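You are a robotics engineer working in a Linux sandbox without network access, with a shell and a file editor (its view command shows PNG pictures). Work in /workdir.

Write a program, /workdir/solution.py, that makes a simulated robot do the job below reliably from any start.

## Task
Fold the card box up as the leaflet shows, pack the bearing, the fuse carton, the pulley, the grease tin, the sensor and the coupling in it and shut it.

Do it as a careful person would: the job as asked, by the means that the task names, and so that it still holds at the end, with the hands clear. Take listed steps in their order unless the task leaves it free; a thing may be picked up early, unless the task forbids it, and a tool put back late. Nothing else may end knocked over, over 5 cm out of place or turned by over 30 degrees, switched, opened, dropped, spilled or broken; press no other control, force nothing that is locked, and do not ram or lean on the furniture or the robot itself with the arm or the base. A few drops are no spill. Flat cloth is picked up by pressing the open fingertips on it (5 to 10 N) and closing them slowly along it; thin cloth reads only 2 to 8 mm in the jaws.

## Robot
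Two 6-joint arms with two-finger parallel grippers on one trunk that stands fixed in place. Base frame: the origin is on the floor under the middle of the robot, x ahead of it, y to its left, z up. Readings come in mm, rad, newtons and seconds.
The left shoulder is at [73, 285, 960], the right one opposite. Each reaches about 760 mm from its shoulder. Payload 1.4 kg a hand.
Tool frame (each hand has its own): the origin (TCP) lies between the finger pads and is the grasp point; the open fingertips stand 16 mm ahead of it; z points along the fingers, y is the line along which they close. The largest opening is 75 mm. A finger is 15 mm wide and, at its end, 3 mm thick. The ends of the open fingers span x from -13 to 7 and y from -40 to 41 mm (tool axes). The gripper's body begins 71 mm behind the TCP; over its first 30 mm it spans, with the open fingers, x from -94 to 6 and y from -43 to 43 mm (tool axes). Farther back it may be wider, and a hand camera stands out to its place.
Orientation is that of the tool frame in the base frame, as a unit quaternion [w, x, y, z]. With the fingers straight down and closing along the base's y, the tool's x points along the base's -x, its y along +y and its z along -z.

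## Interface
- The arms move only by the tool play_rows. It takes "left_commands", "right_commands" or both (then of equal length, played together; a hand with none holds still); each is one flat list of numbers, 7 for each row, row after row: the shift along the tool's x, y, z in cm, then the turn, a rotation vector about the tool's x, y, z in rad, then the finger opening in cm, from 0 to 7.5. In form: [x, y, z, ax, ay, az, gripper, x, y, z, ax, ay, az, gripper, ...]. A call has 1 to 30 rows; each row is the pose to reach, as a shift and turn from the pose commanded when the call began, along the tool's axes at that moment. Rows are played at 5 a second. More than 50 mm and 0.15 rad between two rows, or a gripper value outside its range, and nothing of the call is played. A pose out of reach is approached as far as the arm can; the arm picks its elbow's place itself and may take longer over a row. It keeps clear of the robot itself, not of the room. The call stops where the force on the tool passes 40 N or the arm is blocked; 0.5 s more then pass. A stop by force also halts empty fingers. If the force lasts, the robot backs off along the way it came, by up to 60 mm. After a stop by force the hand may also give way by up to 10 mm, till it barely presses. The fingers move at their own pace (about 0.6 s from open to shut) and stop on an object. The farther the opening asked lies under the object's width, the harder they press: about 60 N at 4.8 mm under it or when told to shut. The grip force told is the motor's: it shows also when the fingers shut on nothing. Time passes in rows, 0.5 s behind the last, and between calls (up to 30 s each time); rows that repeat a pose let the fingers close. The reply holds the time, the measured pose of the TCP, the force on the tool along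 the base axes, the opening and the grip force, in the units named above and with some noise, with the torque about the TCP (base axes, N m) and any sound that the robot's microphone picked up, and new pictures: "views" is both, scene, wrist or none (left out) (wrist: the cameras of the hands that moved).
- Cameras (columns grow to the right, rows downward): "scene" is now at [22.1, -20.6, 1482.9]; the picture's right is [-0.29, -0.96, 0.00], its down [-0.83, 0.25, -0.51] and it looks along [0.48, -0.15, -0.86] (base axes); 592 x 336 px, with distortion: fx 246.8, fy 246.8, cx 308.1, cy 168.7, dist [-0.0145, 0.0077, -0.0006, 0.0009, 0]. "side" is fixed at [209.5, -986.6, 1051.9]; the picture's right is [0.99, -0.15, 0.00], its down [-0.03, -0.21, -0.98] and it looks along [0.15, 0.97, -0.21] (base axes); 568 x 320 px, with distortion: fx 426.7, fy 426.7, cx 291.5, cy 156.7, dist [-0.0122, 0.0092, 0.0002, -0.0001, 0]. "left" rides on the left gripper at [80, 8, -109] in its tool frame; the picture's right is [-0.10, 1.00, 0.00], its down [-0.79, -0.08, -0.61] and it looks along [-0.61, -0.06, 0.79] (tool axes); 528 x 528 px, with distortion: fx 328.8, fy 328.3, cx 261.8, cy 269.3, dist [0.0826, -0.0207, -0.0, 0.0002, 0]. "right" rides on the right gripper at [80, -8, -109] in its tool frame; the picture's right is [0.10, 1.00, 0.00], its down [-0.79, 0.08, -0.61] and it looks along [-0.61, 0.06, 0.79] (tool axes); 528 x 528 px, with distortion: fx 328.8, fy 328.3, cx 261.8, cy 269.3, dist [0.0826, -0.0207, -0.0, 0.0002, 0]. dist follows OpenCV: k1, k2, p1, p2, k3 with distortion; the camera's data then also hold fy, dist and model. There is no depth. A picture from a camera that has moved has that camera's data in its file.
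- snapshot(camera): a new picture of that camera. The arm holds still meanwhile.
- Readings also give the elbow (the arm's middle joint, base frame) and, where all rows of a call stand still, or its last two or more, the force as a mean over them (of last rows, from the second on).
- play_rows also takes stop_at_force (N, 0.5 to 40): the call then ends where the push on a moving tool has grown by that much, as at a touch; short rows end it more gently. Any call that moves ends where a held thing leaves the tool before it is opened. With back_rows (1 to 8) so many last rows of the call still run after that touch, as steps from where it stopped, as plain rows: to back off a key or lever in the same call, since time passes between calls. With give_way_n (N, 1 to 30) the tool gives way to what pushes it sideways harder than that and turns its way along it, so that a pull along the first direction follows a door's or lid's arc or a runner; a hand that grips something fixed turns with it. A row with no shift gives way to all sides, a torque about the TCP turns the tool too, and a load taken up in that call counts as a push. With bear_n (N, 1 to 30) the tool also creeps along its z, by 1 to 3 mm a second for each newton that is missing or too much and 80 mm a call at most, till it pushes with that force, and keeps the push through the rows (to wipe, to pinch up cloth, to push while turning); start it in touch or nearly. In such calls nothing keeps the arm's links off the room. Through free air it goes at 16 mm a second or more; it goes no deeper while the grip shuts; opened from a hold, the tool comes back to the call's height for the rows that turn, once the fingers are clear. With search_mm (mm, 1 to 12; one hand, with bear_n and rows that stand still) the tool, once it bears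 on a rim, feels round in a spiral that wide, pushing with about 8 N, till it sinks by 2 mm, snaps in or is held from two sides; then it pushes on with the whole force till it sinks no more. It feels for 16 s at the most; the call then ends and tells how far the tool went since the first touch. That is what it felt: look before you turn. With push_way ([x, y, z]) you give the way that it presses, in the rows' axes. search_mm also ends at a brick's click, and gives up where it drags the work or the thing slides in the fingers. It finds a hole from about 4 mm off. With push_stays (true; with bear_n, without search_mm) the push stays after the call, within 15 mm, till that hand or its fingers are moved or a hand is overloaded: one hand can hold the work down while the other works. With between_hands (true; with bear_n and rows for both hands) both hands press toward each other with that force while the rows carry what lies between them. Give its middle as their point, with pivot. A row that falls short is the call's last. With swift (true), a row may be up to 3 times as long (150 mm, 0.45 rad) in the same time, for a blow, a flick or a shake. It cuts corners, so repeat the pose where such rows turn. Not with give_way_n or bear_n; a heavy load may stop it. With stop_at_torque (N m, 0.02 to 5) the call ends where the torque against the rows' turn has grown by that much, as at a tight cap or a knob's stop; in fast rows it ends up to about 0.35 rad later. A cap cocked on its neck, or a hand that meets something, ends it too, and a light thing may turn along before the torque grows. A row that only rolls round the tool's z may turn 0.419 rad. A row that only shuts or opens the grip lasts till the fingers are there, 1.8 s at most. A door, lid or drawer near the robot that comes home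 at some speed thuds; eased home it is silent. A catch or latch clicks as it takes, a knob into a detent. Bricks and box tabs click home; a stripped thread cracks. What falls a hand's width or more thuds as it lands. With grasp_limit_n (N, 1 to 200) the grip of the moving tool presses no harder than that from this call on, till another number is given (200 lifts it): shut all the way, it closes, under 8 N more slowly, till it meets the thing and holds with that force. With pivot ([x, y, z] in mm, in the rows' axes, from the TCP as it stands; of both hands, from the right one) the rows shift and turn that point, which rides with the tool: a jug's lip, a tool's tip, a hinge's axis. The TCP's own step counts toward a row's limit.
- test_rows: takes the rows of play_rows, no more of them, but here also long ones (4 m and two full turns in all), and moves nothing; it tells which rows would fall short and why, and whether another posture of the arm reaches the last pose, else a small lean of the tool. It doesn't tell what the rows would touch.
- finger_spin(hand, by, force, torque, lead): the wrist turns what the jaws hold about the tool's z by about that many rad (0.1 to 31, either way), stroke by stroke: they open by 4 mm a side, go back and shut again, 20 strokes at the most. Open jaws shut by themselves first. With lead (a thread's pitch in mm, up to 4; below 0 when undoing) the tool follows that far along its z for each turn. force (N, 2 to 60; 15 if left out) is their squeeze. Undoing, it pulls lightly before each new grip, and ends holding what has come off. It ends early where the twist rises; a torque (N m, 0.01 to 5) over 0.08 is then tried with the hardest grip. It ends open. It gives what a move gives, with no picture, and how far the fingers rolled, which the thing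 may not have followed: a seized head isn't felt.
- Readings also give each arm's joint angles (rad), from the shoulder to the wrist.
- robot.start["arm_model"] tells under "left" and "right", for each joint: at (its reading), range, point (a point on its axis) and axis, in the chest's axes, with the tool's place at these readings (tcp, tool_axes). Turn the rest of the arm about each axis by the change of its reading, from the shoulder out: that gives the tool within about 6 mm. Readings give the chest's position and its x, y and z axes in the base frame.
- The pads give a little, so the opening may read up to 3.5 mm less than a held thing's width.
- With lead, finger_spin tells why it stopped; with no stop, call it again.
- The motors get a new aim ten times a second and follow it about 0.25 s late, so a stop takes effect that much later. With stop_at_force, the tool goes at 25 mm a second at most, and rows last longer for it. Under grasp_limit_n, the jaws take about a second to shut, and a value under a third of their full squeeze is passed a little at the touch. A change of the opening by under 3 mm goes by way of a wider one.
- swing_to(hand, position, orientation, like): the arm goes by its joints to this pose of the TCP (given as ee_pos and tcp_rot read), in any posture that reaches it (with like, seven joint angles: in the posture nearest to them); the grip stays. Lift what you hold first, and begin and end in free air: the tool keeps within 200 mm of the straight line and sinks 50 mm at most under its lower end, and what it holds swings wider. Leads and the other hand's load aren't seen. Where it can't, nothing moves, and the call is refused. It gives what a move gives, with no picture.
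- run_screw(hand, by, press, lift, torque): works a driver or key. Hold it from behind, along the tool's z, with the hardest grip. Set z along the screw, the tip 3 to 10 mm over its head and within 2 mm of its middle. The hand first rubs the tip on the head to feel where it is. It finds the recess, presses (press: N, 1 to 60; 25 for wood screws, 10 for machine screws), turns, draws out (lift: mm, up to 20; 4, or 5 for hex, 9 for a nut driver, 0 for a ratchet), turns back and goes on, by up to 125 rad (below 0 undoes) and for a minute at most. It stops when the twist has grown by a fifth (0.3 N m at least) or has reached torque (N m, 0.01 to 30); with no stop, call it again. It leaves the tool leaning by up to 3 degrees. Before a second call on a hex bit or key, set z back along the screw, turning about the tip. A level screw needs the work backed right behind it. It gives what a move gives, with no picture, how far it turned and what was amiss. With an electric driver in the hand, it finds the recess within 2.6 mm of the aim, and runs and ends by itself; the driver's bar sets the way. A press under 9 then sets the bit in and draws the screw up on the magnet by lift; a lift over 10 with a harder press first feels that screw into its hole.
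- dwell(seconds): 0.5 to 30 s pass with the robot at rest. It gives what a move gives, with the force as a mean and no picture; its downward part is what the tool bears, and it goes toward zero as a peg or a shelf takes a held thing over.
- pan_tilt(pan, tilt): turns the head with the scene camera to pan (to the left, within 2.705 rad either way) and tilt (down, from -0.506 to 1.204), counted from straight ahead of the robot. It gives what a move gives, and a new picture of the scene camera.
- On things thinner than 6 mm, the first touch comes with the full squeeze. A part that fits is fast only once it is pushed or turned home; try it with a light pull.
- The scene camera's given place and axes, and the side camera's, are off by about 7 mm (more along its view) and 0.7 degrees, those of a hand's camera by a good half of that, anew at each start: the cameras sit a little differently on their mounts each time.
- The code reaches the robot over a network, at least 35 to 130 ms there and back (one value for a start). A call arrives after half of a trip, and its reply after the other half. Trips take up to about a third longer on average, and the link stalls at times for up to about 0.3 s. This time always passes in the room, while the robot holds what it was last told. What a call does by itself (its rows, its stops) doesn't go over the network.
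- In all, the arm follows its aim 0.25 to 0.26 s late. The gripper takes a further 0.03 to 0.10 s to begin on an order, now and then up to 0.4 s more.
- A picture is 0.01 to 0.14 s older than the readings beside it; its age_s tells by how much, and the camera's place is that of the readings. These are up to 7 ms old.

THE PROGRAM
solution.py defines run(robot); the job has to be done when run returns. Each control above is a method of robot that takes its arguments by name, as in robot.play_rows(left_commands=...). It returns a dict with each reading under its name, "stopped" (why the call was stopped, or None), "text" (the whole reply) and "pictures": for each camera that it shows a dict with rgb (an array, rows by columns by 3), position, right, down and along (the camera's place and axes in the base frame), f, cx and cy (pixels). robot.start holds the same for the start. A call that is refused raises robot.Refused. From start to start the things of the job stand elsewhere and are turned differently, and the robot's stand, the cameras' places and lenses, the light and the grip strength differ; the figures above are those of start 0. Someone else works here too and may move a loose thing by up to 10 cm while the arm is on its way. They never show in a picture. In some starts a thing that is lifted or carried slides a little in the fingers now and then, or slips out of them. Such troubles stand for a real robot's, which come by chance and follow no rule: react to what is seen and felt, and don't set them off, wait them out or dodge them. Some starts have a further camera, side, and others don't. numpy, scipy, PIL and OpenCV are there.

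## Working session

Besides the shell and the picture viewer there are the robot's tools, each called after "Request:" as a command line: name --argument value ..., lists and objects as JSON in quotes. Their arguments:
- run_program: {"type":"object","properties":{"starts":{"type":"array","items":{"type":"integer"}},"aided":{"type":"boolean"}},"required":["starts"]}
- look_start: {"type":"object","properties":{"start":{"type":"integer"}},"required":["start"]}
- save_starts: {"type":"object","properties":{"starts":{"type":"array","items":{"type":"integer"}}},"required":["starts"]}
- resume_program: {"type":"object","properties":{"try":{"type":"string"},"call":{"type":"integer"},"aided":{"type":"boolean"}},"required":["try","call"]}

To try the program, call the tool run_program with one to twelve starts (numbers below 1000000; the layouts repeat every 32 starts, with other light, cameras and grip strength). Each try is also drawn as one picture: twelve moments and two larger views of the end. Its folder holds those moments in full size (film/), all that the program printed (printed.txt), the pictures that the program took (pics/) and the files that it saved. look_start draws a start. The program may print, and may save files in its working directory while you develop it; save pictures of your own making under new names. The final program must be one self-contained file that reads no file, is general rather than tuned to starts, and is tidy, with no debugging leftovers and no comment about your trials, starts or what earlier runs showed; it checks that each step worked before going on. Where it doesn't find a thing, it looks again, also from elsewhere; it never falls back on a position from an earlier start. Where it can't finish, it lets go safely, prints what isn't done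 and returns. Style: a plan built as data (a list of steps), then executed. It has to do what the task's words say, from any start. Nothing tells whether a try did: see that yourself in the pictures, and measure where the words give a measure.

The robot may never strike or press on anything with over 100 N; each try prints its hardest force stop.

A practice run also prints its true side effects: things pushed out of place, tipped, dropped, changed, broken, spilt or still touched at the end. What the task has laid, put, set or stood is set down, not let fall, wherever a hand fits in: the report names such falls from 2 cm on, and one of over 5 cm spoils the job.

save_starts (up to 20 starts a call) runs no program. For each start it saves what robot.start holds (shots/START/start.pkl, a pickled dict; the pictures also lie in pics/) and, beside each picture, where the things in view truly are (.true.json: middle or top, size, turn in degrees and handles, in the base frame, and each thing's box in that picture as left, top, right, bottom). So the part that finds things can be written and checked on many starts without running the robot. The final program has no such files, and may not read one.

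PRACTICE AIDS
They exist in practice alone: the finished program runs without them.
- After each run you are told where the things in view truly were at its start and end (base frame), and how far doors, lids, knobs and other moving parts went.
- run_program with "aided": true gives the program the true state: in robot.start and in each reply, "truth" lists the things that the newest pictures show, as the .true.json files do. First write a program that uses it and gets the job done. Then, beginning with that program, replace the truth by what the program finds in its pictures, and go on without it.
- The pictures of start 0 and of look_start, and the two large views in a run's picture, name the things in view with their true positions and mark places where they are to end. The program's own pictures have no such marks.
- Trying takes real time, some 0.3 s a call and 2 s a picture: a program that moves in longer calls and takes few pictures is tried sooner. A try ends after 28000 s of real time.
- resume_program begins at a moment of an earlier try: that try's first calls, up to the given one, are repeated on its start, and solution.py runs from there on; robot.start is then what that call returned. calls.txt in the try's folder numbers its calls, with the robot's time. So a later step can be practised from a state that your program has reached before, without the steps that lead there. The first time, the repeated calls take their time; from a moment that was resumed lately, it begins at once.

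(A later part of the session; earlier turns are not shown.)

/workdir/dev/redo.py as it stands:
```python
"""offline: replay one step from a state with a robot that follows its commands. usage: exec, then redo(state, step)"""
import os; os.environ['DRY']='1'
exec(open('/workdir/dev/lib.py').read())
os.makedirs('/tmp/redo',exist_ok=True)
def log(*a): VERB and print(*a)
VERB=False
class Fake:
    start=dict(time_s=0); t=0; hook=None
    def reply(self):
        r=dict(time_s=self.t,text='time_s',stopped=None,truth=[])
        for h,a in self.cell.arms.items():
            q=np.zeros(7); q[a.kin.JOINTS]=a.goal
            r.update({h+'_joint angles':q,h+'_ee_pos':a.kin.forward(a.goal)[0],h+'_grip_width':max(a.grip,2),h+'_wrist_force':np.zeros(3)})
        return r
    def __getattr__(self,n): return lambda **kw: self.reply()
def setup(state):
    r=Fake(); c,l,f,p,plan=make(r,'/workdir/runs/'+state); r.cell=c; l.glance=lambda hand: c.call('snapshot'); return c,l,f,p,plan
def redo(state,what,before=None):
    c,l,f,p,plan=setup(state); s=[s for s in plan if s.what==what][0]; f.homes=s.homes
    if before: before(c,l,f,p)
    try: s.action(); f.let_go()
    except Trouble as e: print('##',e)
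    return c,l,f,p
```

```bash
cd /workdir && wc -l src/*.py dev/x_dev.py dev/fake.py dev/redo.py && cat dev/full.sh dev/mk.sh dev/dry.sh && cat src/a_math.py src/b_box.py src/c_shape.py
```

```text
   169 src/a_math.py
   109 src/b_box.py
    62 src/c_shape.py
   369 src/d_see.py
   132 src/e_things.py
   104 src/f_move.py
   251 src/g_cell.py
   254 src/h_look.py
   751 src/i_fold.py
   193 src/j_pack.py
    83 src/k_plan.py
   133 dev/x_dev.py
    49 dev/fake.py
    23 dev/redo.py
  2682 total
#!/bin/bash
printf '\n\ndef run(robot):\n    job(robot%s)\n' "$1" | /workdir/dev/mk.sh
#!/bin/bash
cd /workdir; cat > /tmp/run_now.py; cat src/*.py dev/x_dev.py /tmp/run_now.py > solution.py; python3 -m py_compile solution.py
#!/bin/bash
# dry runs of several layouts, one after the other
export OMP_NUM_THREADS=1 OPENBLAS_NUM_THREADS=1
for s in "$@"; do echo "$s: $(timeout 900 python3 -u /workdir/dev/fake.py $s 2>&1 | tail -3 | tr '\n' ' ')"; done
import re
from collections import Counter, namedtuple
from contextlib import suppress
from functools import partial
from itertools import dropwhile, product

import numpy as np
import cv2
from scipy.ndimage import gaussian_filter1d, maximum_filter1d
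from scipy.sparse import coo_matrix
from scipy.sparse.csgraph import dijkstra
from scipy.spatial.distance import cdist
from scipy.spatial.transform import Rotation

HANDS = ('left', 'right')
OTHER = {'left': 'right', 'right': 'left'}
EX, EY, EZ = np.eye(3)
TIP = np.array([1.0, 0.0, 16.0])    # middle of the shut fingertips, tool frame (mm)
DOWN = np.diag([-1.0, 1.0, -1.0])   # fingers down, camera toward the robot


class Trouble(Exception):
    """A step did not work."""


class NoWay(Trouble):
    """A motion was not begun, as no way was found for it."""


def vec(*v):
    """A vector, or an array of vectors where the parts are arrays."""
    return np.stack(np.broadcast_arrays(*v), -1).astype(float)


def col(a):
    return np.asarray(a, float)[..., None]


def unit(v):
    return v / np.linalg.norm(v, axis=-1, keepdims=True)


def dot(a, b):
    return (a * b).sum(-1)


def apply(R, v):
    return (R @ col(v))[..., 0]


def inv(R):
    return np.swapaxes(R, -1, -2)


def turn(w):
    """Rotation matrix of a rotation vector."""
    return cv2.Rodrigues(np.asarray(w, float))[0]


def rotvec(R):
    return Rotation.from_matrix(R).as_rotvec()


def about(axis, angle):
    """Rotation matrices about one axis (rad)."""
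    x, y, z = axis
    K, a = np.array([[0, -z, y], [z, 0, -x], [-y, x, 0]]), col(col(angle))
    return np.eye(3) + np.sin(a) * K + (1 - np.cos(a)) * (K @ K)


def rx(deg):
    return about(EX, np.radians(deg))


def ry(deg):
    return about(EY, np.radians(deg))


def rz(deg):
    return about(EZ, np.radians(deg))


def sin(deg):
    return np.sin(np.radians(deg))


def cos(deg):
    return np.cos(np.radians(deg))


def wrap(a):
    return (a + np.pi) % (2 * np.pi) - np.pi


def grid(*choices):
    """Every combination of the choices, as one flat array for each."""
    return [a.ravel() for a in np.meshgrid(*[np.array(c, float) for c in choices], indexing='ij')]


def aim(z, x):
    """Tool axes with the fingers along z and the camera side toward x."""
    z, x = np.broadcast_arrays(unit(z), x)
    x = unit(x - z * col(dot(x, z)))
    return np.stack([x, np.cross(z, x), z], -1)


class Kinematics:
    """Closed-form kinematics of one arm, with the link lengths taken from its arm model."""
    JOINTS = [0, 1, 3, 4, 5, 6]

    def __init__(self, start, hand):
        model = start['arm_model'][hand]
        self.side = 1.0 if hand == 'left' else -1.0
        self.limits = np.array(model['range'], float)[self.JOINTS]
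        points = np.array(model['point'], float)[self.JOINTS] + start['chest position']
        axes = np.array(model['axis'], float)[self.JOINTS]
        tcp = np.array(model['tcp'], float) + start['chest position']
        R1, R2, R3, R4, _, R = self._frames(np.array(model['at'], float)[self.JOINTS])
        wrist = points[4] + axes[4] * dot(points[5] - points[4], axes[4])
        self.foot = vec(points[0, 0], points[0, 1], points[1, 2])
        self.links = [Q.T @ d * vec(1, 0, 1) for Q, d in (
            (R1, points[1] - self.foot), (R2, points[2] - points[1]), (R3, points[3] - points[2]),
            (R4, wrist - points[3]), (R, tcp - wrist))]

    def _frames(self, q):
        q1, q2, q3, q4, q5, q6 = np.moveaxis(q, -1, 0)
        R1 = about(EZ, -self.side * q1)
        R2, R3, R4 = R1 @ about(EY, [q2, q2 + q3 - np.pi / 2, q2 + q3 + q4 - np.pi])
        R5 = R4 @ about(EX, self.side * (q5 - np.pi / 2))
        return R1, R2, R3, R4, R5, R5 @ about(EZ, self.side * q6) @ DOWN

    def chain(self, q):
        """TCP, tool axes, and a point and the direction of each joint axis."""
        R1, R2, R3, R4, R5, R = self._frames(q)
        steps = [Q @ link for Q, link in zip((R1, R2, R3, R4, R), self.links)]
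        shoulder, elbow, knuckle, wrist, tcp = self.foot + np.cumsum(steps, 0)
        points = [self.foot + 0 * tcp, shoulder, elbow, knuckle, wrist, wrist]
        axes = [-self.side * R1[..., 2], R1[..., 1], R1[..., 1], R1[..., 1], self.side * R4[..., 0], self.side * R5[..., 2]]
        return tcp, R, np.stack(points, -2), np.stack(axes, -2)

    def forward(self, q):
        return self.chain(q)[:2]

    def levers(self, q, point=TIP):
        """How a point of the tool moves with each joint (one row for each)."""
        tcp, R, points, axes = self.chain(q)
        return np.cross(axes, (tcp + R @ point)[..., None, :] - points)

    def margin(self, q):
        return np.minimum(q - self.limits[:, 0], self.limits[:, 1] - q).min(-1)

    def inverse(self, p, R):
        """Joint angles for a TCP pose, and how far inside their ranges they are (below 0: out of reach)."""
        offset, upper, fore, neck, tool = self.links
        x, y, z = np.moveaxis(p - R @ tool - self.foot, -1, 0)
        heading = np.arctan2(y, x)
        M = about(EZ, -heading) @ R @ DOWN
        pitch = np.arctan2(M[..., 0, 2], M[..., 2, 2])
        lean = -np.arcsin(np.clip(M[..., 1, 2], -1, 1))
        roll = np.arctan2(M[..., 1, 0], M[..., 1, 1])
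        d = vec(np.hypot(x, y), 0, z) - offset - about(EY, pitch) @ neck
        a, b, c = np.linalg.norm(upper), np.linalg.norm(fore), np.linalg.norm(d, axis=-1)
        spare = (a + b - c - 4) / 100
        c = np.clip(c, abs(a - b) + 1, a + b - 1e-3)
        slope = lambda v: np.arctan2(v[..., 0], v[..., 2])
        q2 = slope(d) - np.arccos((a * a + c * c - b * b) / (2 * a * c)) - slope(upper)
        q3 = wrap(slope(unit(d) * col(c) - about(EY, q2) @ upper) - slope(fore) - q2) + np.pi / 2
        q = vec(-self.side * heading, q2, q3, wrap(pitch + np.pi - q2 - q3), self.side * lean + np.pi / 2, self.side * roll)
        return q, np.minimum(spare, self.margin(q))


# ---------------------------------------------------------------------------------------------
# The card box. Box frame: origin on the table under the middle of the base, x to the box's
# right, y toward its lid, z up. Outlines are those of the flat blank (mm, anticlockwise).
# ---------------------------------------------------------------------------------------------
CARD = 3.0
TABLE = 740.0


def mirrored(outline):
    return [(-x, y) for x, y in outline[::-1]]


def symmetric(half):
    return half + mirrored(half)


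SIDE = [(91.5, -73), (140.7, -73), (140.7, 73), (91.5, 73)]
FRONT_EAR = [(95, -73), (95, -133), (129, -133), (138.5, -112), (138.5, -73)]
BACK_EAR = [(95.5, 73), (138.5, 73), (138.5, 112), (130, 131), (95.5, 131)]
WING = [(88, 132), (95, 133.5), (105, 139), (118, 158), (128, 178), (128, 247), (88, 264.4)]
# name: (parent, point on the crease, axis that the fold turns about, outline)
PANELS = {
    'base': (None, None, None, symmetric([(91.5, -76.5), (91.5, 76.5)])),
    'side_r': ('base', (91.5, 0), -EY, SIDE),
    'side_l': ('base', (-91.5, 0), EY, mirrored(SIDE)),
    'ear_fr': ('side_r', (0, -73), -EX, FRONT_EAR),
    'ear_fl': ('side_l', (0, -73), -EX, mirrored(FRONT_EAR)),
    'ear_br': ('side_r', (0, 73), EX, BACK_EAR),
    'ear_bl': ('side_l', (0, 73), EX, mirrored(BACK_EAR)),
    'front': ('base', (0, -76.5), -EX, symmetric([(93, -125.7), (93, -76.5)])),
    'top': ('front', (0, -125.7), -EX, symmetric([(89.5, -132.5), (89.5, -125.7)])),
    'inner': ('top', (0, -132.5), -EX, symmetric([(86.5, -177.7), (89.3, -132.5)])),
    'back': ('base', (0, 76.5), EX, symmetric([(92, 76.5), (92, 125.7)])),
    'lid': ('back', (0, 125.7), EX, symmetric([(88, 125.7), (88, 270)])),
    'wing_r': ('lid', (88, 0), -EY, WING),
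    'wing_l': ('lid', (-88, 0), EY, mirrored(WING)),
    'tuck': ('lid', (0, 270), EX, symmetric([(82.5, 270), (71, 312)])),
}
NAMES = list(PANELS)
FOLDS = NAMES[1:]
TABS = [(35, -181), (65, -181)]
ROLLED = dict(side_r=90, side_l=90, ear_fr=90, ear_fl=90, front=90, top=84, inner=96)    # the folds that the tabs lock


def panel_poses(angles):
    """(R, t) of every panel in the box frame, for fold angles in degrees (0 where not given)."""
    poses = {'base': (np.eye(3), np.zeros(3))}
    for name in FOLDS:
        parent, point, axis, _ = PANELS[name]
        R, t = poses[parent]
        Q, c = turn(axis * np.radians(angles.get(name, 0.0))), vec(*point, CARD / 2)
        poses[name] = (R @ Q, t + R @ (c - Q @ c))
    return poses


def on_panel(name, angles, x, y, z=CARD / 2):
    """Where the point (x, y, z) of the flat blank lies once it is folded."""
    R, t = panel_poses(angles)[name]
    return R @ vec(x, y, z) + t


def carried_by(fold):
    """The panels that move when this crease is folded."""
    names = [fold]
    for name in FOLDS:
        if PANELS[name][0] in names:
            names.append(name)
    return names


BOUNDS = np.array([[[*np.min(o, 0), 0], [*np.max(o, 0), CARD]] for *_, o in PANELS.values()])


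def block_gaps(centres, low, high):
    """Distance of points from a block; below 0 inside it."""
    d = np.maximum(low - centres, centres - high)
    return np.sqrt(np.square(np.maximum(d, 0)).sum(-1)) + np.minimum(d.max(-1), 0)


def card_gap(balls, angles, touching=(), fingers=0):
    """Least distance of spheres (box frame) from the card; the first few may touch the panels named."""
    least = np.full(balls.shape[:-2], np.inf)
    for bounds, (name, (R, t)) in zip(BOUNDS, panel_poses(angles).items()):
        part = balls[..., fingers if name in touching else 0:, :]
        least = np.minimum(least, (block_gaps((part[..., :3] - t) @ R, *bounds) - part[..., 3]).min(-1))
    return least


class Crease:
    """One crease in the box frame, as the folds before it have placed it."""

    def __init__(self, fold, angles):
        parent, point, axis, outline = PANELS[fold]
        R, t = panel_poses(angles)[parent]
        self.origin, self.axis, self.up = R @ vec(*point, CARD / 2) + t, R @ axis, R[:, 2]
        self.out = np.cross(self.up, self.axis)
        self.along = R @ np.abs(axis)

    def way(self, angle):
        """The direction in which the panel stands from its crease at that angle."""
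        return self.out * col(cos(angle)) + self.up * col(sin(angle))

    def at(self, angle, radius, place):
        return self.origin + col(radius) * self.way(angle) + col(place) * self.along

    def angle(self, p):
        return np.degrees(np.arctan2((p - self.origin) @ self.up, (p - self.origin) @ self.out))


# ---------------------------------------------------------------------------------------------
# The robot's shape, as spheres (x, y, z, radius)
# ---------------------------------------------------------------------------------------------
def _finger():
    """One finger, a flat fin; y counts outward from its pad."""
    balls = []
    for height, reach, thick in ((1.5, 3, 3), (7, 10, 4), (14, 17, 5), (22, 26, 6.5), (31, 36, 8.5),
                                 (42, 48, 12), (54, 70, 16), (67, 86, 22)):
        for x in np.linspace(6.5 - thick / 2, -reach, 2 + int(reach / max(thick, 9))):
            balls.append((x, thick / 2, TIP[2] - height, thick / 2))
    return np.array(balls)


FINGER = _finger()
PALM = np.array([(x, y, -81, 15) for x in (-82, -57, -32, -7) for y in (-31, -10, 10, 31)]
                + [(-44, 0, z, 31) for z in (-100, -125, -150, -175)] + [(-84, 0, -95, 18)]
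                + [(x, 0, -109, 9) for x in (0, 20, 40, 60)] + [(84, 0, -113, 22)], float)
PLATE = (vec(-100, -460, 810), vec(172, 460, 895))   # the slab that the arms stand on
NOTHING = vec(0, 0, -1e4, 1)


def placed(balls, p, R):
    """Spheres moved by one pose, or by each of many."""
    centres = balls[..., :3] @ inv(R) + p[..., None, :]
    return np.concatenate([centres, np.broadcast_to(balls[..., 3:], (*centres.shape[:-1], 1))], -1)


def fingers(width):
    finger = FINGER + [0, width / 2, 0, 0]
    return np.vstack([finger, finger * [1, -1, 1, 1]])


def body(kin, q, width):
    """Spheres of a whole arm: the fingers first, then the rest of the hand, the wrist and the links."""
    p, R, points, axes = kin.chain(q)
    _, shoulder, elbow, knuckle, wrist, _ = np.moveaxis(points, -2, 0)
    out = kin.side * axes[..., 4, :]
    arm = [(wrist, 38), (wrist + 42 * out, 37), (wrist + 78 * out, 37), (knuckle, 46), (elbow, 62)]
    arm += [(knuckle + (elbow - knuckle) * t, 44) for t in (.15, .3, .45, .6, .8)]
    arm += [(elbow + (shoulder - elbow) * t, 46) for t in (.25, .5, .75, 1)]
    arm = np.stack([vec(*np.moveaxis(centre, -1, 0), radius) for centre, radius in arm], -2)
    return np.concatenate([placed(np.vstack([fingers(width), PALM]), p, R), arm], -2)


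def thinned(balls):
    """One flat list of spheres, without those that nearly repeat another."""
    balls = balls.reshape(-1, 4)
    cells = np.round(balls / vec(*[np.maximum(balls[:, 3] / 3, 6)] * 3, 3))
    return balls[np.unique(cells, axis=0, return_index=True)[1]]


def gap(balls, others):
    """Least distance of a set of spheres, or of each of many sets, from a list of others."""
    flat = balls.reshape(-1, 4)
    return ((cdist(flat[:, :3], others[:, :3]) - others[:, 3]).min(1) - flat[:, 3]).reshape(balls.shape[:-1]).min(-1)


def plate_gap(arm):
    """Least distance of an arm's spheres from the slab; its upper arm stands on it."""
    return (block_gaps(arm[..., :-4, :3], *PLATE) - arm[..., :-4, 3]).min(-1)
```

```bash
cd /workdir && cat src/f_move.py src/g_cell.py
```

```text
# ---------------------------------------------------------------------------------------------
# Moving the arms
# ---------------------------------------------------------------------------------------------
FRICTION = vec(.004, .013, .008, .009, .009, .009)   # how far each joint trails its command (rad)
STIFFNESS = vec(80, 80, 80, 10, 10, 10) * 1000       # N mm / rad
SWEEP = vec(1, 1, .8, .5, .5, .3)                    # how much room each joint's turn takes
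LAG = 138.                                           # mm between command and tool at which the arm counts as blocked
Way = namedtuple('Way', 'p R grip force folds pace', defaults=(np.zeros(3), {}, 25.))
Way.__doc__ = """A waypoint in the box frame: fingertips, tool axes, opening, force to exert, folds by then, mm a row."""


def pick(way, i):
    """Some of the candidates that a waypoint holds side by side."""
    one = lambda a, rank: a[i] if a.ndim > rank else a
    return way._replace(p=one(way.p, 1), R=one(way.R, 2), force=one(way.force, 1))


class Arm:
    """What one arm was told and where it got to. Poses are those of the fingertips, as they truly lie."""

    def __init__(self, hand, world, reading):
        self.hand, self.world, self.kin = hand, world, world.kin[hand]
        self.read(reading)
        self.told = self.q.copy()       # the commanded joint angles
        self.goal = self.q.copy()       # the joint angles that the command is meant to bring about
        self.lead = np.zeros(6)         # the part of the command that overcomes friction
        self.push = np.zeros(6)         # the part that overcomes a load
        self.trim = np.zeros(6)         # the part that makes good what was left over
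        self.grip = self.width
        self.adrift = False             # whether the robot may have cut a command short

    def read(self, reading):
        get = lambda name: reading[f'{self.hand}_{name}']
        q = np.array(get('joint angles'), float)[self.kin.JOINTS]
        J = self.kin.levers(q, np.zeros(3))
        self.q = q + J @ np.linalg.solve(J.T @ J + 1e4 * np.eye(3), get('ee_pos') - self.kin.forward(q)[0])
        self.width, self.force = float(get('grip_width')), np.array(get('wrist_force'), float)

    @property
    def slack(self):
        return np.tanh((self.told - self.q) / .004)

    def true(self, q, slack=0.0):
        p, R = self.world.tool(self.hand, q, slack)
        return p + R @ TIP, R

    @property
    def pose(self):
        return self.true(self.q, self.slack)

    @property
    def aimed(self):
        return self.true(self.goal, self.lead / FRICTION)

    def joints(self, p, R):
        """Motor angles that put the fingertips at a pose, and their margin to the joints' ends."""
        t, Q = self.world.stand(self.hand)
        q, margin = self.kin.inverse((p - R @ TIP - t) @ Q, Q.T @ R)
        motor = q - self.world.bias(self.hand, q - self.world.x[OFFSET[self.hand]])
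        return motor, np.minimum(margin + .05, self.kin.margin(motor))

    def bend(self, q, force):
        """How far the joints give when the fingertips exert a force."""
        return apply(self.kin.levers(q), force) / STIFFNESS

    def lag(self, q, push):
        """How far the command lies from the tool under a push."""
        return np.linalg.norm(self.kin.forward(q + push)[0] - self.kin.forward(q)[0], axis=-1) + 1e-6

    @property
    def borne(self):
        """The share of the force asked for that the fingertips meet with."""
        now, asked = (push @ self.kin.levers(self.q) for push in (self.told - self.q - self.lead - self.trim, self.push))
        return now @ asked / (asked @ asked)

    def body(self, q=None, grip=None):
        q = self.goal if q is None else q
        return placed(body(self.kin, q + self.world.bias(self.hand, q), self.grip if grip is None else grip), *self.world.stand(self.hand))

    def command(self, goal, push):
        """The joint command for the next goal, each joint led by its friction."""
        self.lead = np.clip(self.lead + 12 * (goal + PLAY * self.lead / FRICTION - self.goal), -FRICTION, FRICTION)
        self.goal, self.push = goal + PLAY * self.lead / FRICTION, push
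        return np.clip(self.goal + self.lead + self.trim + push, self.kin.limits[:, 0] + .01, self.kin.limits[:, 1] - .01)

    def rows_needed(self, a, b, shift, angle):
        (p0, R0), (p1, R1) = self.kin.forward(a), self.kin.forward(b)
        return int(max(1, np.ceil(np.linalg.norm(p1 - p0) / shift), np.ceil(np.linalg.norm(rotvec(R0.T @ R1)) / angle)))

    def rows(self, commands):
        """Rows for play_rows from joint commands, each with the opening as its seventh number."""
        p0, R0 = self.kin.forward(self.told)
        out = []
        for command in commands:
            p, R = self.kin.forward(command[:6])
            out += [*(R0.T @ (p - p0) / 10), *rotvec(R0.T @ R), np.clip(command[6] / 10, 0, 7.5)]
        self.told, self.grip = commands[-1][:6], commands[-1][6]
        return [float(v) for v in out]

    def relax(self):
        """Take the measured pose for the commanded one."""
        self.told, self.goal, (self.lead, self.push, self.trim) = self.q.copy(), self.q.copy(), np.zeros((3, 6))


class Cell:
    """The robot at its table: calls, motions, and what is clear of what."""

    def __init__(self, robot):
        self.robot, self.reply = robot, robot.start
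        self.world = World({hand: Kinematics(robot.start, hand) for hand in HANDS})
        self.arms = {hand: Arm(hand, self.world, robot.start) for hand in HANDS}
        self.blocks = {}    # the tray and the leaflet, as prisms
        self.lying = {}     # sightings of the parts outside the box
        self.packed = {}    # sightings of the parts inside it, in the box frame
        self.load = None    # the hand that carries a part
        self.heard = ''

    def call(self, name, **arguments):
        try:
            self.reply = getattr(self.robot, name)(**arguments)
        except self.robot.Refused as refusal:
            for arm in self.arms.values():
                arm.relax()
                arm.adrift = True
            raise Trouble(f'a call was refused: {refusal}')
        if 'time_s' in self.reply:
            for arm in self.arms.values():
                arm.read(self.reply)
        self.heard += ' '.join(line for line in self.reply['text'].splitlines() if line.startswith('heard'))
        return self.reply

    def wait(self, seconds):
        for left in np.arange(seconds, 0, -30):
            self.call('dwell', seconds=float(np.clip(left, .5, 30)))

    def to_base(self, p, R):
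        Rb, tb = self.world.box()
        return p @ Rb.T + tb, Rb @ R

    def to_box(self, p, R):
        Rb, tb = self.world.box()
        return (p - tb) @ Rb, Rb.T @ R

    def at(self, hand):
        return self.to_box(*self.arms[hand].pose)

    def here(self, hand):
        """The waypoint that a hand was last sent to."""
        return Way(*self.to_box(*self.arms[hand].aimed), self.arms[hand].grip)

    def play(self, tracks, swift=False, **options):
        """Play, for each hand, a list of (joint goal, joint push, opening); all lists equally long."""
        arms = [self.arms[hand] for hand in tracks]
        todo = [np.array([np.r_[arm.command(goal, push), grip] for arm, (goal, push, grip) in zip(arms, row)]) for row in zip(*tracks.values())]
        limits = (125, .39) if swift else (42, .13)
        if swift:
            options['swift'] = True
        for _ in range(40):
            rows = [np.array([np.r_[arm.told, arm.grip] for arm in arms])]
            for row in todo:
                n = max(arm.rows_needed(a[:6], b[:6], *limits) for arm, a, b in zip(arms, rows[-1], row))
                rows += list(np.linspace(rows[-1], row, n + 1)[1:])
            now, todo = np.array(rows[1:31]), rows[31:]
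            reply = self.call('play_rows', **options, **{f'{arm.hand}_commands': arm.rows(now[:, i]) for i, arm in enumerate(arms)})
            if reply['stopped'] and 'held thing left' in reply['stopped'] and not self.load:
                todo = rows[int(re.search(r'row (\d+)', reply['text'])[1]):]
                for arm in self.arms.values():
                    arm.told = arm.q.copy()
            elif reply['stopped']:
                for arm in self.arms.values():
                    arm.relax()
                raise Trouble(reply['stopped'])
            for arm in arms:
                arm.adrift |= 'out of reach' in reply['text']
            if not todo:
                break

    def move(self, ways, **options):
        """Lead the fingertips in straight lines through waypoints, given for each hand."""
        tracks = {hand: [] for hand in ways}
        last = {hand: (*self.arms[hand].aimed, self.arms[hand].push, self.arms[hand].grip) for hand in ways}
        for row in zip(*ways.values()):
            new, n = {}, 1
            for hand, way in zip(ways, row):
                arm, (p0, R0, push0, grip0) = self.arms[hand], last[hand]
                p, R = self.to_base(way.p, way.R)
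                push = arm.bend(arm.joints(p, R)[0], self.world.box()[0] @ way.force)
                new[hand] = p, R, push, way.grip
                n = max(n, np.linalg.norm(p - p0) / way.pace, np.linalg.norm(rotvec(R0.T @ R)) / .11,
                        np.abs(push - push0).max() / .07, abs(way.grip - grip0) / 25)
            for t, hand in product(np.linspace(0, 1, int(np.ceil(n)) + 1)[1:], ways):
                (p0, R0, push0, grip0), (p, R, push, grip) = last[hand], new[hand]
                q, margin = self.arms[hand].joints(p0 + t * (p - p0), R0 @ turn(t * rotvec(R0.T @ R)))
                if margin < 0:
                    raise NoWay(f'the {hand} hand cannot reach')
                tracks[hand].append((q, push0 + t * (push - push0), grip0 + t * (grip - grip0)))
            last = new
        self.play(tracks, **options)

    def settle(self, hand):
        """Make good what an arm in free air falls short of its goal."""
        arm = self.arms[hand]
        for _ in range(2):
            if arm.lag(arm.q, arm.goal - arm.q) > 2:
                arm.trim = arm.trim + .8 * np.clip(arm.goal - arm.q, -.03, .03)
                self.play({hand: [(arm.goal - PLAY * arm.lead / FRICTION, arm.push, arm.grip)]})

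    def parts(self):
        """Sightings of all parts in the base frame."""
        return {**self.lying, **{name: Sighting(seen.score, self.to_base(seen.foot, rz(0))[0], seen.yaw + self.world.pose[2]) for name, seen in self.packed.items()}}

    def room(self, balls, spared=0):
        """Clearance of an arm's spheres from the table, the robot's slab and, but for the first few, the things about."""
        upper = balls[..., 2 * len(FINGER):-4, :]
        return np.min([(upper[..., 2] - upper[..., 3]).min(-1) - TABLE, self.things_room(balls[..., spared:, :]), plate_gap(balls)], 0)

    def things_room(self, balls):
        """Clearance of spheres from the tray, the leaflet and the parts that lie about."""
        parts = [[*seen.foot, PARTS[name].length / 2 + 8] for name, seen in self.lying.items()]
        return np.min([gap(balls, np.array([NOTHING, *parts])), *(prism_gap(balls, planes) for planes in self.blocks.values())], 0)

    def card_room(self, balls, folds={}, touching=()):
        """Clearance of an arm's spheres from the card; the fingers may touch the panels named."""
        Rb, tb = self.world.box()
        return card_gap(placed(balls[..., :-4, :], -tb @ Rb, Rb.T), {**self.world.angles(), **folds}, touching, 2 * len(FINGER))

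    def solve(self, hand, ways):
        """Joint goals and pushes for each waypoint of many candidates, and the strain on the arm (inf: no go)."""
        arm, Rb = self.arms[hand], self.world.box()[0]
        p, R, force = (np.array([part + 0 * like for part in parts]) for parts, like in zip(
            zip(*[(way.p, way.R, way.force) for way in ways]), (ways[0].R[..., 0], ways[0].R, ways[0].R[..., 0])))
        q, margin = arm.joints(*self.to_base(p, R))
        push = arm.bend(q, force @ Rb.T)
        margin = np.minimum(margin, arm.kin.inverse(*arm.kin.forward(q + push))[1] + .04).min(0)
        lag = arm.lag(q, push).max(0)
        return q, push, np.where((margin > .06) & (lag < LAG), np.maximum(.06 / np.abs(margin), lag / 90), np.inf)

    def clear(self, hand, ways, q, push, touching, margin=3.):
        """Which of many candidates keep clear of the room and the card at every waypoint."""
        alive = np.arange(q.shape[1])
        for i in np.argsort(np.arange(len(ways)) % 4, kind='stable'):
            balls = self.arms[hand].body(q[i, alive], ways[i].grip)
            alive = alive[(self.room(balls) > 8) & (ways[i].folds is None or self.card_room(balls, ways[i].folds, touching) > margin)]
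            if len(alive):
                alive = alive[plate_gap(body(self.arms[hand].kin, q[i, alive] + push[i, alive], ways[i].grip)) > 6]
            if not len(alive):
                break
        return np.isin(np.arange(q.shape[1]), alive)

    def route(self, hand, target, grip, load):
        """Joint angles that lead an arm through free air to the target ones."""
        arm, other = self.arms[hand], self.arms[OTHER[hand]].body()

        def clearance(q):
            balls = arm.body(q, grip if load is None else arm.width + 10)
            if load is not None:
                balls = np.concatenate([placed(load, arm.true(q)[0] - 8 * EZ, np.eye(3)), balls], -2)
            low = (balls[..., :-4, 2] - balls[..., :-4, 3]).min(-1) - TABLE
            return vec(self.room(balls), self.card_room(balls) - 2, gap(balls, other) - 5, low, plate_gap(body(arm.kin, q, grip)))

        def lifted(q, height, back):
            p, R = arm.true(q)
            p = vec(*p[:2], max(p[2], TABLE + height)) + back * unit((arm.kin.foot - p) * [1, 1, 0] + 300 * arm.kin.side * EY)
            for tilt in range(0, 60, 10):
                q, margin = arm.joints(p, turn(np.radians(tilt) * unit(np.cross(p - arm.kin.foot, EZ))) @ R)
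                if margin > .05:
                    break
            return np.clip(q, low, high)

        def leg(i, j):
            a, b = stops[i], stops[j]
            track = np.linspace(a, b, max(arm.rows_needed(a, b, 18, .1), int(np.abs(b - a).max() / .1)) + 1)[1:]
            ramp = 2.5 * col(np.maximum(np.arange(len(track)) - 1, 0))
            return list(track) if (clearance(track) > np.minimum(12, np.minimum(spare[i] + ramp, spare[j] + ramp[::-1]))).all() else None

        low, high = arm.kin.limits.T + [vec(.1, .1, .6, .1, .1, .05), -vec(.1, .1, .15, .1, .1, .05)]
        stops = np.array([arm.goal, target, self.parked(hand)] + [
            lifted(q, height, back) for q in (arm.goal, target) for back in (0, 80) for height in (90, 160, 260)])
        for spread in (.12, .25, .4, .4):
            spare, legs = clearance(stops) - 2, {}
            lengths = cdist(stops * SWEEP, stops * SWEEP) + .3
            lengths[:, 2:][:, spare[2:].min(1) < 6] = 0
            for _ in range(60):
                distance, before = dijkstra(lengths, indices=0, return_predecessors=True)
                if np.isinf(distance[1]):
                    break
                path = [1]
                while path[0]:
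                    path.insert(0, before[path[0]])
                for pair in zip(path, path[1:]):
                    legs[pair] = legs.get(pair) or leg(*pair)
                    if not legs[pair]:
                        lengths[pair] = 0
                        break
                else:
                    return sum((legs[pair] for pair in zip(path, path[1:])), [])
            near = stops[[0, 0, 0, 1, 1, 1, *range(2, 15)] * 2]
            stops = np.vstack([stops[:15], np.clip(near + self.world.random.normal(size=near.shape) * spread / SWEEP, low, high)])
        raise NoWay(f'no free way for the {hand} hand')

    def travel(self, hand, target, grip, load=None):
        """Go through free air, quickly but with a soft start and stop."""
        arm = self.arms[hand]
        track = np.array([arm.goal, *self.route(hand, target, grip, load)])
        t = np.linspace(0, 1, int(np.ceil(len(track) / (2.4 if load is None else 1.4))) + 2)[1:]
        places = (t - .12 * np.sin(2 * np.pi * t)) * (len(track) - 1)
        goals = np.array([np.interp(places, np.arange(len(track)), joint) for joint in track.T]).T
        arm.trim = np.zeros(6)
        closing = [arm.goal] * 3 * (grip < arm.grip - 5)
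        self.play({hand: [(q, np.zeros(6), grip) for q in (*closing, *goals)]}, swift=True)
        if arm.adrift:
            (p, R), like = arm.kin.forward(arm.told), np.insert(arm.told, 2, 0)
            with suppress(self.robot.Refused):
                self.robot.swing_to(hand=hand, position=p.tolist(), orientation=np.roll(Rotation.from_matrix(R).as_quat(), 1).tolist(), like=like.tolist())
                arm.adrift = False
            self.wait(.5)

    def joints(self, hand, way):
        return self.arms[hand].joints(*self.to_base(way.p, way.R))[0]

    def reach(self, hand, way):
        self.travel(hand, self.joints(hand, way), way.grip)

    def parked(self, hand):
        side = self.arms[hand].kin.side
        return self.arms[hand].joints(vec(200, 510 * side, 1000), rz(55 * side) @ DOWN)[0]

    def park(self, *hands):
        for hand in hands:
            if np.abs(self.arms[hand].goal - self.parked(hand)).max() > .05:
                self.travel(hand, self.parked(hand), self.arms[hand].grip)

    def slides(self, turning):
        """For a lattice of box poses: how far the box must slide to each round the other things, and the pose before it."""
        x, y, yaw = self.world.pose
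        axes = x + 15. * np.arange((290 - x) // 15, (545 - x) // 15), y + 15. * np.arange((-70 - y) // 15, (340 - y) // 15), yaw + np.arange(0, 360 if turning else 1, 7.5)
        poses, index = np.transpose(grid(*axes)), np.arange(np.prod([len(axis) for axis in axes])).reshape([len(axis) for axis in axes])
        R, t = panel_arrays(self.world.angles())
        points = (apply(R[EDGE_PANEL], EDGE_POINT) + t[EDGE_PANEL])[~EDGE_CREASE][::5]
        room = np.empty(len(poses))
        for some in index.reshape(-1, index.shape[2]).T:
            balls = placed(np.c_[points, 0 * points[:, 0]], vec(*poses[some, :2].T, TABLE), rz(poses[some[0], 2]))
            room[some] = np.minimum(self.things_room(balls), block_gaps(balls[..., :3], *PLATE).min(-1))
        start = np.abs(poses - (x, y, yaw)).sum(1).argmin()
        toll = np.where(room > min(6, room[start] - 1), 1 + np.square(np.maximum(30 - room, 0) / 8), np.inf)
        links = []
        for step in product((-1, 0, 1), repeat=3):
            ahead = np.roll(index, step, (0, 1, 2)).ravel()
            some = np.flatnonzero((abs(poses[ahead, :2] - poses[:, :2]) < 16).all(1) & np.isfinite(toll[ahead]))
            if any(step) and (turning or not step[2]):
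                links.append([15 * np.linalg.norm(step) * toll[ahead[some]], some, ahead[some]])
        lengths, *ends = np.hstack(links)
        return poses, room, *dijkstra(coo_matrix((lengths, np.int64(ends)), (len(poses),) * 2), indices=start, return_predecessors=True)
```

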